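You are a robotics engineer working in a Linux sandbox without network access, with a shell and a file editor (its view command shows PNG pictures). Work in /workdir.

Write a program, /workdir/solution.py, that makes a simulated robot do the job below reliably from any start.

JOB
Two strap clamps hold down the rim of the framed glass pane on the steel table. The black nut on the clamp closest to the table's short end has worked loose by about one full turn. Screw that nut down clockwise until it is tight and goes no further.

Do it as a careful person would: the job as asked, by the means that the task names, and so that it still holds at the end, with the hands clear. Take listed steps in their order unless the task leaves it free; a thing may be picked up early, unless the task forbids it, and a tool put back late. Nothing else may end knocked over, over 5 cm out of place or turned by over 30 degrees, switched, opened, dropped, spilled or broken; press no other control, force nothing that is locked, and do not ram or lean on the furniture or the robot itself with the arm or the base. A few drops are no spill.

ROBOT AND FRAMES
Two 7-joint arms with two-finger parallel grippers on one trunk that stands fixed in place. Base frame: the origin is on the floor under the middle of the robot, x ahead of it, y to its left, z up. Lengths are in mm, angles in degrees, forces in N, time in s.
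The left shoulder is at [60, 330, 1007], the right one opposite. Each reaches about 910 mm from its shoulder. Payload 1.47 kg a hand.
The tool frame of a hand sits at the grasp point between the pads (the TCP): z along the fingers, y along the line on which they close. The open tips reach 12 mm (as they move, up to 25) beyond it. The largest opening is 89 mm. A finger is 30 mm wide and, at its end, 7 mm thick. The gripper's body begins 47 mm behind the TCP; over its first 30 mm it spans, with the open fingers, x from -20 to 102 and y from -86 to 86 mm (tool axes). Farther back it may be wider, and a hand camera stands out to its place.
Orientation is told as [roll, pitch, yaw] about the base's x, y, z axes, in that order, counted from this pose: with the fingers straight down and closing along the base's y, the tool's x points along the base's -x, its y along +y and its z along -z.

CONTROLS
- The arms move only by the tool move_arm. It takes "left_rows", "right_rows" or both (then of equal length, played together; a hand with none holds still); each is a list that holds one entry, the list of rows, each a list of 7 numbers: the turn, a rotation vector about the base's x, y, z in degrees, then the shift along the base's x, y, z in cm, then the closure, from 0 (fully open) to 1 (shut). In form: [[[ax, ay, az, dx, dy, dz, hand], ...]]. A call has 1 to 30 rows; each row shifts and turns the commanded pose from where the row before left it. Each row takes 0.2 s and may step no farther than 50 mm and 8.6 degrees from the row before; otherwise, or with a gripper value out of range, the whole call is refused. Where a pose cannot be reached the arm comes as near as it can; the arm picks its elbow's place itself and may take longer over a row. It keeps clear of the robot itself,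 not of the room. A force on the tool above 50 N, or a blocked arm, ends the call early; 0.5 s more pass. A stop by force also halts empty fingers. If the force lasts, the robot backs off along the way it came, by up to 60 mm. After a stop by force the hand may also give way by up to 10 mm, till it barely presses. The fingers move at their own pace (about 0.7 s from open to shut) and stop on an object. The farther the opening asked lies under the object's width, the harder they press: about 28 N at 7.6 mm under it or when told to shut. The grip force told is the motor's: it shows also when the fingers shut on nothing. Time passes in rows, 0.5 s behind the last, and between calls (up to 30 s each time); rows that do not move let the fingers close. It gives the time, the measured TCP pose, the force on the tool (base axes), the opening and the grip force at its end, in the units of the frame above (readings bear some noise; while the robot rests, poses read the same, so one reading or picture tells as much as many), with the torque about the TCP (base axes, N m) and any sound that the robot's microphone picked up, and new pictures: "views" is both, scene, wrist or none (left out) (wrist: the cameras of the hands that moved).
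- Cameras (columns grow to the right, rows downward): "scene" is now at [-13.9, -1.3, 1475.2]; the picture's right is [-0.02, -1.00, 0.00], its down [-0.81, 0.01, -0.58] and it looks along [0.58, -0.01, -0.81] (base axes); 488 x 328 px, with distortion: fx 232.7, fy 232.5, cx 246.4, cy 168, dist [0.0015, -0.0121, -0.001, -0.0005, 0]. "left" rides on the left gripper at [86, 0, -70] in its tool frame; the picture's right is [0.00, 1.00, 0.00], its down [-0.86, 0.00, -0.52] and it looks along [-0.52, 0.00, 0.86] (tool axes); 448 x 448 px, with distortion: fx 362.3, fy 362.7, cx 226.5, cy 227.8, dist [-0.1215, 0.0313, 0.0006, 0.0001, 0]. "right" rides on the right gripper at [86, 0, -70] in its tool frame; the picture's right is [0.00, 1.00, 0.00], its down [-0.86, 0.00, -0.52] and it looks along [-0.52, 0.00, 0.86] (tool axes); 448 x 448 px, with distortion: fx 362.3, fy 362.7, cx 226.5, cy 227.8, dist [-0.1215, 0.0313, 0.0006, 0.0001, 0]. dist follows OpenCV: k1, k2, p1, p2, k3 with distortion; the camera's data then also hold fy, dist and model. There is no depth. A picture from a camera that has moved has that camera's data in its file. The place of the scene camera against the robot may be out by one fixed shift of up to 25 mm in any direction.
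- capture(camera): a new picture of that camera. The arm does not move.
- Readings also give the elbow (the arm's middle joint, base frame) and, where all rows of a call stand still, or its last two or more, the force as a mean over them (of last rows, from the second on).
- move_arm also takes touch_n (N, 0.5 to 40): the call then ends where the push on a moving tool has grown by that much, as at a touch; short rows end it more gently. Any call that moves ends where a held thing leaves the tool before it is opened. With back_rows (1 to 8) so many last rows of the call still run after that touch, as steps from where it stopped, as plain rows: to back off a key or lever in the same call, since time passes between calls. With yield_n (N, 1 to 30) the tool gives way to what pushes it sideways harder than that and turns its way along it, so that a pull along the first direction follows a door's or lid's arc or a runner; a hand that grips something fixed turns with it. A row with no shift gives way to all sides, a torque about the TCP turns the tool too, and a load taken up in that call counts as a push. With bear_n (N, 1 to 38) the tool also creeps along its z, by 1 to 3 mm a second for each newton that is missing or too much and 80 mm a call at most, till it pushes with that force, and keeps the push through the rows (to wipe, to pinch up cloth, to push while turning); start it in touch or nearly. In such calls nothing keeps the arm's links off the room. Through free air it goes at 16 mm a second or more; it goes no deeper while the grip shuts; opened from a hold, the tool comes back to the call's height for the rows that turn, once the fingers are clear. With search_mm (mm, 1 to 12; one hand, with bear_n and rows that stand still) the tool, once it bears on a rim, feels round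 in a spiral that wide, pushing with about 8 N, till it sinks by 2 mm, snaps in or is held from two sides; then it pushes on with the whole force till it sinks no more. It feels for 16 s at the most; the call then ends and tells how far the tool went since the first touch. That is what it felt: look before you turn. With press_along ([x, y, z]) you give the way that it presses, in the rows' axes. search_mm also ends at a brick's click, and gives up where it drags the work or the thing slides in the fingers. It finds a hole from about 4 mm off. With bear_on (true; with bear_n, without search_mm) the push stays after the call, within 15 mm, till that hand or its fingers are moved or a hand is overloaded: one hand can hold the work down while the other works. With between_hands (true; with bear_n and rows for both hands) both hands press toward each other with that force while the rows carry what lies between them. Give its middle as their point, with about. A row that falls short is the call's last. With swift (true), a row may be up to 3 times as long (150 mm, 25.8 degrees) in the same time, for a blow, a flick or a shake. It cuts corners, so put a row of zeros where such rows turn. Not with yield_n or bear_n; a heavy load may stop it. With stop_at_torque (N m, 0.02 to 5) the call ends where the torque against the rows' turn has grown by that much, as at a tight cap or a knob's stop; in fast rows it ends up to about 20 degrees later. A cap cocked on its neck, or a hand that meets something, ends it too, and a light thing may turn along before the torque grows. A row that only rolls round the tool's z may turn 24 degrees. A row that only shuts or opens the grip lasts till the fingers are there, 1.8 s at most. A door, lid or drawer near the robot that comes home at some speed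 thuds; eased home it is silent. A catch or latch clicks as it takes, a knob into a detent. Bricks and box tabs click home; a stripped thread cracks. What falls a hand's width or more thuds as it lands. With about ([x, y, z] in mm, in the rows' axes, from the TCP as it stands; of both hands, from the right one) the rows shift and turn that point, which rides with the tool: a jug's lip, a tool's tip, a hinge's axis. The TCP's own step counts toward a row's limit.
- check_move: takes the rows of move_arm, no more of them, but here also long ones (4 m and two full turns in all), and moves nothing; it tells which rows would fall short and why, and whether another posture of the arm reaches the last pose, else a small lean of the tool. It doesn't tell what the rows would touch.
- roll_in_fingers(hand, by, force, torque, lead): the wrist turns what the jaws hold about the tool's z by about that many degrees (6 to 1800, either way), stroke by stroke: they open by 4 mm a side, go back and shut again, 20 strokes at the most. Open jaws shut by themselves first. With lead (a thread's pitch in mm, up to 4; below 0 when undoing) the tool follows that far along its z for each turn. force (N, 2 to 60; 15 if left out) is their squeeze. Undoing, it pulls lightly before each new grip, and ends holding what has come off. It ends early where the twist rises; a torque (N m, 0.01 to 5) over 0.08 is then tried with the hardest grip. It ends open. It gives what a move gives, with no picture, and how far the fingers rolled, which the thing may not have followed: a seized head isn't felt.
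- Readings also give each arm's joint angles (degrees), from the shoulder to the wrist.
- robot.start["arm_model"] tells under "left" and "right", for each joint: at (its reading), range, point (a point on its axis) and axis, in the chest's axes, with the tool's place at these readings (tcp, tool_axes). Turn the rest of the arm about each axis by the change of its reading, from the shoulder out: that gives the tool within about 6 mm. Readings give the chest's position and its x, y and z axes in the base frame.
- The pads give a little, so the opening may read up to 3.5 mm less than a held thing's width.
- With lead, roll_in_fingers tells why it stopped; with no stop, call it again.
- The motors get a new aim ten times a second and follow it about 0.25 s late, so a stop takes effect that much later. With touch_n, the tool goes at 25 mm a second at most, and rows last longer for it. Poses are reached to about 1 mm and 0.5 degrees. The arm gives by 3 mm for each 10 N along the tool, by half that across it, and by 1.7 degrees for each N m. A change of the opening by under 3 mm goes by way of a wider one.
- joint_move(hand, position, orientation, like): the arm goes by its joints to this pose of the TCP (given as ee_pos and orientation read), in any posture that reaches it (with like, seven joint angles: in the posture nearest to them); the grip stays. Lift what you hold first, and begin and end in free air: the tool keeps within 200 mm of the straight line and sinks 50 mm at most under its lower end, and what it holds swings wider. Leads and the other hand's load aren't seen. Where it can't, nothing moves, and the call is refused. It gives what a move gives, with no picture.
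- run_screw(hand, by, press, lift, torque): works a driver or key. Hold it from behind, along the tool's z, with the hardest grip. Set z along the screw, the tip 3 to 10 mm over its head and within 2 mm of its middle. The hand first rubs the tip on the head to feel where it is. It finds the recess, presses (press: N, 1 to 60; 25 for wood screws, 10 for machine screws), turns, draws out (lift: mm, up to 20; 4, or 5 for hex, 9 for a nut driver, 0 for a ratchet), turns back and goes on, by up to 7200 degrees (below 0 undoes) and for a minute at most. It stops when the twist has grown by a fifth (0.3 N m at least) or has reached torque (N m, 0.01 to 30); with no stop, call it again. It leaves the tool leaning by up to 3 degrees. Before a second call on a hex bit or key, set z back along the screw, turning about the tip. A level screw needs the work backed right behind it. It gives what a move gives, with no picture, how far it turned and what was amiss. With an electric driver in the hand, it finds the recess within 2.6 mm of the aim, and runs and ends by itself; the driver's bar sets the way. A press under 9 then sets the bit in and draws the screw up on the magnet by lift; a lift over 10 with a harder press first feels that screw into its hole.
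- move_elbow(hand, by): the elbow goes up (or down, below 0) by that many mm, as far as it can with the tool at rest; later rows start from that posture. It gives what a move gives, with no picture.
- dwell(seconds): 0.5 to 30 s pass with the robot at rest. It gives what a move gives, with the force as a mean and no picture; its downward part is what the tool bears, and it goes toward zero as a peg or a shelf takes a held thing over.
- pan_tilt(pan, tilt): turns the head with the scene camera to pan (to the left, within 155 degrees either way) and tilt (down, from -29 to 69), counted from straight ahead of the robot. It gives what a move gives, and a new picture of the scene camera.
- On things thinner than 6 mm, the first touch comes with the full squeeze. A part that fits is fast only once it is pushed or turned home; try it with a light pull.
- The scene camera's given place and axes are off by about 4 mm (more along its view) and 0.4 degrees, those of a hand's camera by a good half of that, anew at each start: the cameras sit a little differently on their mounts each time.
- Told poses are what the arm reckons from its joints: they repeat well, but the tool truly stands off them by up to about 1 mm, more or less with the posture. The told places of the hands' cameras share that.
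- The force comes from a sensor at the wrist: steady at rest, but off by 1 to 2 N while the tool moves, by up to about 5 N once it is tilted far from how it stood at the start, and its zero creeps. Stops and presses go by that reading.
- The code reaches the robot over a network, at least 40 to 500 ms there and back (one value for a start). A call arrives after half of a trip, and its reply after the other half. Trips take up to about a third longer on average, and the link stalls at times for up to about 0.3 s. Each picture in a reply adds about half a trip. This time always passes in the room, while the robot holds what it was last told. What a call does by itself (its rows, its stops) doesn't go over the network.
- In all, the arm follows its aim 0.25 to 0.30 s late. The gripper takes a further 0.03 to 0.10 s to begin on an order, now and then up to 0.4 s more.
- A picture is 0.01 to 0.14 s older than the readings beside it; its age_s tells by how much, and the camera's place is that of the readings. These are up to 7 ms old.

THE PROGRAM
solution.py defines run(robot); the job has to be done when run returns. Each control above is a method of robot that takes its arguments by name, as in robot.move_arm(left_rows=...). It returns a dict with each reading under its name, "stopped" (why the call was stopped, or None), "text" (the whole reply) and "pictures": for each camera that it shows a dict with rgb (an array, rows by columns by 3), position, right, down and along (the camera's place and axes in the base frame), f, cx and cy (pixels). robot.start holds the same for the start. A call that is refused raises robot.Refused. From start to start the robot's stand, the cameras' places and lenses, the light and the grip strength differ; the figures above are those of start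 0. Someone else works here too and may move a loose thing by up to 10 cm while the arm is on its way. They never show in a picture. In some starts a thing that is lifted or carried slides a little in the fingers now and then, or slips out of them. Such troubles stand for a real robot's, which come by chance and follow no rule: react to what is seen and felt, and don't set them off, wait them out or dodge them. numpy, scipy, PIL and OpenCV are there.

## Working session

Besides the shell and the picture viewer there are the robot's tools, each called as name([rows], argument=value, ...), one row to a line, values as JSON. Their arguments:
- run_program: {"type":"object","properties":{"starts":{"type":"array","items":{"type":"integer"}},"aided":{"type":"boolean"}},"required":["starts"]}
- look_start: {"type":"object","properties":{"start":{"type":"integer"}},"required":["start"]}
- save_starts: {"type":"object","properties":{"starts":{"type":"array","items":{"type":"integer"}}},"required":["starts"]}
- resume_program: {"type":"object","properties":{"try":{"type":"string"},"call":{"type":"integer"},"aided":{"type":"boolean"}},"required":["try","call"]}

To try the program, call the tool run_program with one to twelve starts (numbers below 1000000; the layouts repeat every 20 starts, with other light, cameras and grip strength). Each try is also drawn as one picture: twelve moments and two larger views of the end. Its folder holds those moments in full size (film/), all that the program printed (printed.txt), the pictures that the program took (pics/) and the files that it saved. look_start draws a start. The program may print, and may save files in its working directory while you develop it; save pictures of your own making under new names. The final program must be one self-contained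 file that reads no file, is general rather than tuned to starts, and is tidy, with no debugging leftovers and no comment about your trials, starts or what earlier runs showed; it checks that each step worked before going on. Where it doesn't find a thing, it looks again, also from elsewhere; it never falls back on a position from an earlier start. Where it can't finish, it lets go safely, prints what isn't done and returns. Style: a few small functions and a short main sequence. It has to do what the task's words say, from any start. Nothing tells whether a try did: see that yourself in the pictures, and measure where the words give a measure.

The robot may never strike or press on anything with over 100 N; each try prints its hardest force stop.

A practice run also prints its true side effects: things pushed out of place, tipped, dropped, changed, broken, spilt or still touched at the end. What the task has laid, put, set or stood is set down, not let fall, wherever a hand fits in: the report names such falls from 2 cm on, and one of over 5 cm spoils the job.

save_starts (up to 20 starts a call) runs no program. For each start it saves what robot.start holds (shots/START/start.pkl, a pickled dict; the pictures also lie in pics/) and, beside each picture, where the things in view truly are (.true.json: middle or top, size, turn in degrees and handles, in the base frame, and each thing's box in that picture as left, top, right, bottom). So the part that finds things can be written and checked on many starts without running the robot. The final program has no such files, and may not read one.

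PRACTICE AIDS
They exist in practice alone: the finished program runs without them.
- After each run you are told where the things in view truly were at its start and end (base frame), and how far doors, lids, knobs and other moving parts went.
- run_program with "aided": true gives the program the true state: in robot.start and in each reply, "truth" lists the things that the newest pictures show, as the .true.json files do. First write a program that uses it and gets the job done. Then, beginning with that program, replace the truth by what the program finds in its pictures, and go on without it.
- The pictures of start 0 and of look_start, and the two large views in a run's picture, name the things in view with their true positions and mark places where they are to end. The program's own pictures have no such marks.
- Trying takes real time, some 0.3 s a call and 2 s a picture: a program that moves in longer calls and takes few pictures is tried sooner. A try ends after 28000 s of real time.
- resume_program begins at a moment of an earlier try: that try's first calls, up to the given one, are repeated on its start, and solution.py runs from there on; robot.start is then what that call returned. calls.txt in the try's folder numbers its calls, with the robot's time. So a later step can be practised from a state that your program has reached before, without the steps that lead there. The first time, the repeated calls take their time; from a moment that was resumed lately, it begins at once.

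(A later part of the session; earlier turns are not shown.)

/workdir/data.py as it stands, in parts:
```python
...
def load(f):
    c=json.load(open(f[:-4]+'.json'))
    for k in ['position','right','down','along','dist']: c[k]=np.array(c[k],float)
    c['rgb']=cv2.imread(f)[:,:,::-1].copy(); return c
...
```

```bash
cd /workdir && for s in 109 110 111 112; do echo == $s; grep -E "^(spot|refine|angle)" runs/011_start$s/log.txt | cut -c1-70 | awk '{printf "%s | ", $0} END {print ""}' | sed 's/ true None err None//g'; grep -E "left the tool|force|torque" runs/011_start$s/log.txt | cut -c1-230; done; sed -n 1,200p runs/011_start112/log.txt | grep play | cut -c1-150 | tail -32
```

```text
== 109
spot [594.5 -47.4 870. ] [0.41, 0.48, 0.55, 0.64, 0.65, 0.47, 0.44, 0. | refine [594.5 -47.4 870. ] [0.66, 0.7, 0.67, 0.72] | refine [593.5 -47.2 871.5] [0.69, 0.65, 0.75, 0.68, 0.64, 0.75] | angle -0.6 [0.59] | angle -0.3 [0.64] | angle -0.8 [0.61] | angle 15.4 [0.62] | angle 7.9 [0.6] | angle 3.9 [0.61] | angle 1.6 [0.62] | angle 0.5 [0.59] | angle -2.1 [0.58] | 
play t 34.2 p [593.7 -47.3 891.7] yaw -49.9 gap 0.0 gf 23.3 F [-0.6, -0.3, 0.8] Mz 0.0 true None stopped in row 12 (right hand): the force on the tool changed by as much as was asked; the commanded pose now 
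play t 61.4 p [594.3 -47.6 879.1] yaw -181.3 gap 18.9 gf 28.0 F [0.4, 0.1, -0.1] Mz -0.1 true None stopped in row 11 (right hand): the torque grew by the amount asked; the commanded pose is now the measured on
== 110
spot [604.2   4.5 850. ] [0.45, 0.55, 0.62, 0.67, 0.62, 0.49, 0.42, 0. | refine [591.5   2.7 867. ] [0.62, 0.68, 0.68, 0.73] | refine [592.2   3.2 864.8] [0.67, 0.6, 0.71, 0.7, 0.64, 0.73] | angle -0.8 [0.64] | angle -1.4 [0.66] | angle -9.6 [0.66] | angle 5.4 [0.59] | angle 0.5 [0.62] | angle -3.6 [0.63] | angle -5.2 [0.65] | angle -9.0 [0.63] | angle -10.5 [0.66] | angle -12.5 [0.65] | angle -13.4 [0.65] | 
play t 33.4 p [593.    3.5 890.8] yaw -49.8 gap 0.0 gf 22.9 F [0.0, 0.0, 0.2] Mz -0.01 true None stopped in row 9 (right hand): the force on the tool changed by as much as was asked; the commanded pose now l
play t 60.7 p [592.6   3.2 877.2] yaw -189.9 gap 19.2 gf 27.9 F [-1.6, 0.0, -0.2] Mz -0.1 true None stopped in row 12 (right hand): the torque grew by the amount asked; the commanded pose is now the measured on
== 111
spot [643.8   2.6 870. ] [0.4, 0.46, 0.5, 0.58, 0.6, 0.48, 0.36, 0.31, | refine [641.8   2.7 872.2] [0.64, 0.7, 0.66, 0.72] | refine [642.    2.9 870.3] [0.71, 0.65, 0.68, 0.75, 0.7, 0.71] | angle 0.2 [0.67] | angle 0.4 [0.73] | angle 1.9 [0.66] | angle 2.6 [0.66] | angle -0.6 [0.65] | angle -3.9 [0.63] | 
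play t 32.0 p [642.    2.9 891. ] yaw -50.1 gap 0.0 gf 22.6 F [-0.2, -0.2, 0.8] Mz 0.0 true None stopped in row 12 (right hand): the force on the tool changed by as much as was asked; the commanded pose now 
play t 58.3 p [643.3   2.8 876.8] yaw -177.2 gap 18.8 gf 27.8 F [-0.2, 0.3, 1.0] Mz -0.1 true None stopped in row 11 (right hand): the torque grew by the amount asked; the commanded pose is now the measured on
== 112
spot [602.9 -48.3 850. ] [0.5, 0.56, 0.57, 0.66, 0.62, 0.47, 0.4, 0.31 | refine [591.6 -47.2 864.9] [0.61, 0.67, 0.66, 0.74] | refine [592.9 -46.1 864.2] [0.72, 0.65, 0.69, 0.74, 0.67, 0.71] | angle -1.0 [0.68] | angle -2.4 [0.67] | angle -7.3 [0.69] | angle 5.0 [0.66] | angle -1.3 [0.66] | angle -2.5 [0.68] | angle -6.7 [0.66] | angle -7.4 [0.67] | angle -11.9 [0.66] | angle -12.5 [0.66] | angle -12.3 [0.64] | angle -14.2 [0.65] | 
play t 32.3 p [592.5 -46.4 891.1] yaw -50.2 gap 0.0 gf 22.9 F [0.3, 0.2, 0.2] Mz 0.0 true None stopped in row 7 (right hand): the force on the tool changed by as much as was asked; the commanded pose now l
play t 58.8 p [593.2 -47.  878.7] yaw -188.7 gap 19.2 gf 27.3 F [0.1, -1.2, -0.2] Mz -0.1 true None stopped in row 12 (right hand): the torque grew by the amount asked; the commanded pose is now the measured on
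play t 30.1 p [593.1 -46.1 903.1] yaw -50.1 gap 0.0 gf 22.6 F [-0.3, 0.0, -0.4] Mz 0.0 true None 
play t 32.3 p [592.5 -46.4 891.1] yaw -50.2 gap 0.0 gf 22.9 F [0.3, 0.2, 0.2] Mz 0.0 true None stopped in row 7 (right hand): the force on the tool ch
play t 33.8 p [593.3 -45.2 901.6] yaw -49.6 gap 0.0 gf 22.5 F [0.1, -0.1, -0.7] Mz 0.0 true None 
play t 41.8 p [592.3 -46.1 878.6] yaw -60.9 gap 19.2 gf 27.9 F [-0.5, -0.2, -0.3] Mz 0.0 true None 
play t 45.4 p [593.3 -47.8 877.7] yaw -241.4 gap 19.2 gf 28.0 F [-0.5, -4.2, -0.4] Mz 0.07 true None 
play t 55.5 p [592.6 -46.4 879.3] yaw -62.3 gap 19.2 gf 28.1 F [-0.9, -0.6, -0.8] Mz 0.07 true None 
play t 58.8 p [593.2 -47.  878.7] yaw -188.7 gap 19.2 gf 27.3 F [0.1, -1.2, -0.2] Mz -0.1 true None stopped in row 12 (right hand): the torque grew by
play t 67.5 p [592.6 -46.1 879. ] yaw -67.3 gap 19.2 gf 27.8 F [-1.8, -1.2, -0.4] Mz 0.05 true None 
play t 69.6 p [592.7 -46.8 879. ] yaw -221.1 gap 20.8 gf 26.9 F [-0.2, -2.8, -0.3] Mz 0.11 true None 
play t 79.4 p [592.7 -46.7 878.2] yaw -54.9 gap 19.2 gf 28.0 F [-2.6, -2.0, 0.9] Mz 0.07 true None 
play t 81.4 p [593.6 -47.2 878.6] yaw -208.9 gap 22.1 gf 27.7 F [-0.1, -2.7, -0.7] Mz 0.24 true None 
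play t 90.3 p [592.2 -45.9 878.4] yaw -61.2 gap 19.2 gf 28.2 F [-0.9, -0.9, -0.6] Mz 0.08 true None 
play t 92.5 p [592.7 -47.  878.7] yaw -215.4 gap 22.1 gf 27.4 F [0.2, -3.6, -0.3] Mz 0.26 true None 
play t 102.0 p [592.6 -46.3 878.3] yaw -62.4 gap 18.9 gf 27.6 F [-1.1, -1.3, -0.7] Mz 0.06 true None 
play t 104.1 p [593.3 -47.4 878.7] yaw -216.4 gap 22.1 gf 27.9 F [-1.6, -4.2, -0.7] Mz 0.3 true None 
play t 114.0 p [592.6 -46.4 878.5] yaw -66.9 gap 18.9 gf 27.8 F [-3.8, -1.3, 1.0] Mz -0.08 true None 
play t 116.1 p [593.3 -47.6 878.8] yaw -220.3 gap 22.1 gf 28.0 F [-1.2, -2.6, -0.4] Mz 0.28 true None 
play t 125.4 p [592.6 -46.2 878.5] yaw -67.6 gap 19.2 gf 27.6 F [-3.9, -1.0, 1.2] Mz -0.14 true None 
play t 127.5 p [594.2 -48.  879. ] yaw -221.3 gap 22.1 gf 27.6 F [-1.9, -3.6, -0.6] Mz 0.29 true None 
play t 137.0 p [592.6 -47.1 878.7] yaw -72.0 gap 19.2 gf 28.0 F [-0.5, -0.2, -1.0] Mz 0.09 true None 
play t 139.1 p [592.9 -47.6 878.8] yaw -225.5 gap 22.1 gf 28.0 F [-1.0, -1.9, 0.1] Mz 0.19 true None 
play t 148.6 p [592.5 -46.7 877.9] yaw -72.5 gap 18.9 gf 27.8 F [1.4, 0.3, -0.6] Mz 0.03 true None 
play t 150.7 p [592.3 -46.6 877.9] yaw -226.2 gap 22.1 gf 28.1 F [0.1, -0.4, -0.2] Mz 0.23 true None 
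play t 160.3 p [592.7 -46.5 878.8] yaw -72.5 gap 19.2 gf 28.4 F [-1.6, -0.2, -0.2] Mz -0.03 true None 
play t 162.3 p [592.9 -47.2 879.2] yaw -226.2 gap 22.1 gf 28.1 F [-0.9, -3.2, -0.2] Mz 0.28 true None 
```

View /workdir/runs/011_start112/film.png

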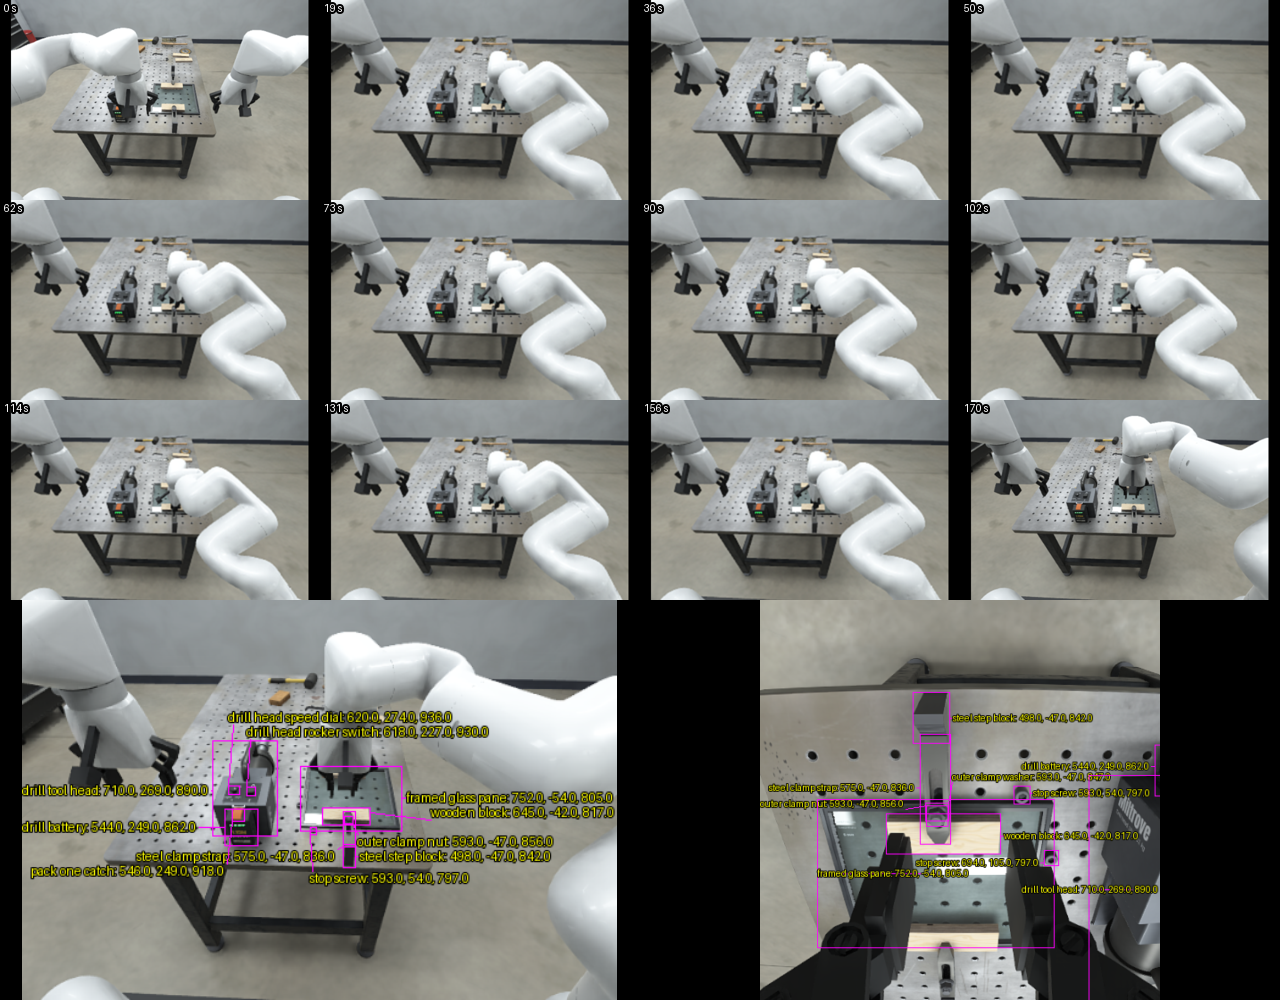

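```bash
cd /workdir && python3 - <<'E'
import pickle,glob,json,numpy as np
for f in sorted(glob.glob('shots/*/start.pkl'),key=lambda s:int(s.split('/')[1])):
    d=pickle.load(open(f,'rb'))
    print(f.split('/')[1], d['left_ee_pos'], d['left_orientation'], d['right_ee_pos'], d['right_orientation'])
for s in (110,112):
    fs=sorted(glob.glob(f'runs/011_start{s}/pics/*right*.json'))
    out=[]
    for f in fs:
        j=json.load(open(f))
        # tool z in base = from camera axes
        r,dn,al=[np.array(j[k]) for k in('right','down','along')]
        z=-0.52*dn+0.86*al; z/=np.linalg.norm(z)
        out.append(round(float(np.degrees(np.arccos(-z[2]))),1))
    print(s,out)
E
ls runs/011_start112; head -c 1200 runs/011_start112/calls.txt
```

```text
0 [353.1, 169.0, 1105.2] [0.0, 0.0, 0.0] [351.2, -172.8, 1125.8] [0.0, 0.0, 0.0]
1 [380.5, 92.3, 1145.5] [0.0, 0.0, 0.1] [437.9, -226.9, 1088.5] [0.0, 0.0, 0.1]
2 [406.4, 221.1, 1088.7] [0.0, 0.0, -0.1] [348.4, -178.8, 1135.4] [0.0, 0.0, 0.0]
3 [438.8, 148.5, 1056.6] [0.0, 0.0, 0.1] [371.6, -123.8, 1150.4] [0.1, -0.1, 0.1]
4 [408.4, 218.2, 1081.9] [0.0, -0.1, 0.1] [368.4, -132.0, 1081.3] [0.0, 0.0, 0.0]
5 [438.1, 149.7, 1053.0] [0.0, 0.0, 0.2] [404.8, -224.2, 1081.9] [0.1, 0.0, 0.0]
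6 [373.2, 118.9, 1076.8] [0.0, 0.0, 0.1] [372.9, -121.4, 1097.9] [0.0, 0.0, -0.1]
7 [435.4, 156.2, 1053.5] [0.0, 0.0, 0.0] [430.3, -169.8, 1054.8] [0.0, 0.0, 0.0]
8 [358.9, 156.8, 1145.6] [0.1, 0.0, 0.0] [363.8, -143.9, 1091.4] [0.0, 0.0, 0.0]
9 [377.4, 104.2, 1099.6] [0.1, 0.0, 0.0] [356.5, -161.3, 1141.0] [0.0, 0.0, 0.0]
10 [345.3, 186.0, 1133.4] [-0.1, 0.0, 0.1] [435.4, -157.2, 1066.4] [0.2, 0.0, -0.2]
11 [432.0, 166.0, 1066.9] [0.2, 0.1, -0.2] [351.3, -172.1, 1093.8] [0.1, 0.2, 0.0]
12 [357.5, 159.8, 1129.6] [0.1, 0.0, 0.1] [359.9, -154.2, 1114.4] [0.1, 0.0, 0.2]
13 [422.3, 190.4, 1078.5] [0.0, 0.0, 0.0] [367.9, -134.7, 1095.1] [0.0, 0.0, 0.0]
14 [420.8, 192.8, 1061.6] [-0.1, -0.1, -0.1] [437.5, -151.0, 1063.3] [0.0, 0.0, 0.0]
15 [345.0, 185.4, 1142.7] [0.0, 0.0, 0.0] [411.8, -211.6, 1098.3] [0.0, -0.1, 0.0]
16 [432.1, 165.7, 1059.2] [0.0, 0.0, 0.1] [363.2, -144.0, 1081.1] [-0.1, 0.1, 0.2]
17 [349.1, 178.1, 1150.8] [-0.3, -0.1, 0.0] [413.6, -206.9, 1090.0] [0.0, -0.1, 0.1]
18 [429.7, 172.3, 1060.6] [0.0, 0.0, 0.1] [349.9, -175.9, 1131.7] [0.0, 0.0, 0.0]
19 [414.4, 206.3, 1051.2] [0.0, 0.0, 0.0] [348.2, -179.0, 1139.6] [-0.1, 0.0, 0.1]
110 [0.1, 0.1, 0.0, 0.0, 0.1, 0.1, 0.0, 0.0, 0.1, 0.2, 0.2, 0.2, 0.2, 0.2, 0.2, 0.2, 0.3, 0.2]
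112 [0.1, 0.2, 0.2, 0.1, 0.1, 0.2, 0.2, 0.1, 0.2, 0.1, 0.0, 0.1, 0.2, 0.1, 0.1, 0.1, 0.0, 0.1, 0.1]
calls.txt
film
film.png
log.txt
pics
printed.txt
solution.py
1 2.5 s move_arm
2 5.0 s move_arm
3 12.6 s move_arm
4 14.7 s move_arm
5 19.2 s move_arm
6 21.8 s move_arm
7 24.4 s move_arm
8 30.1 s move_arm
9 32.3 s move_arm
10 33.8 s move_arm
11 35.7 s move_arm
12 37.6 s move_arm
13 40.5 s move_arm
14 41.8 s move_arm
15 45.4 s move_arm
16 49.7 s move_arm
17 51.5 s move_arm
18 54.2 s move_arm
19 55.5 s move_arm
20 58.8 s move_arm
21 61.6 s move_arm
22 63.5 s move_arm
23 66.2 s move_arm
24 67.5 s move_arm
25 69.6 s move_arm
26 72.9 s move_arm
27 74.8 s move_arm
28 77.7 s move_arm
29 79.4 s move_arm
30 81.4 s move_arm
31 84.5 s move_arm
32 86.4 s move_arm
33 89.0 s move_arm
34 90.3 s move_arm
35 92.5 s move_arm
36 95.8 s move_arm
37 97.6 s move_arm
38 100.3 s move_arm
39 102.0 s move_arm
40 104.1 s move_arm
41 107.8 s move_arm
42 109.6 s move_arm
43 112.5 s move_arm
44 114.0 s move_arm
45 116.1 s move_arm
46 119.4 s move_arm
47 121.2 s move_arm
48 123.9 s move_arm
49 125.4 s move_arm
50 127.5 s move_arm
51 130.8 s move_arm
52 132.8 s move_arm
53 135.5 s move_arm
54 137.0 s move_arm
55 139.1 s move_arm
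56 142.4 s move_arm
57 144.4 s move_arm
58 147.3 s move_arm
59 148.6 s move_arm
60 150.7 s move_arm
61 154.0 s move_arm
62 156.1 s move_arm
63 158.8
```

```bash
cd /workdir && cp main.py solution.py && python3 -m pyflakes solution.py 2>/dev/null; grep -nE "open\(|truth|log\b" solution.py; wc -l solution.py
```

```text
108:    grey = np.log(picture["rgb"].mean(axis=2) + 10).astype(np.float32)
269 solution.py
```

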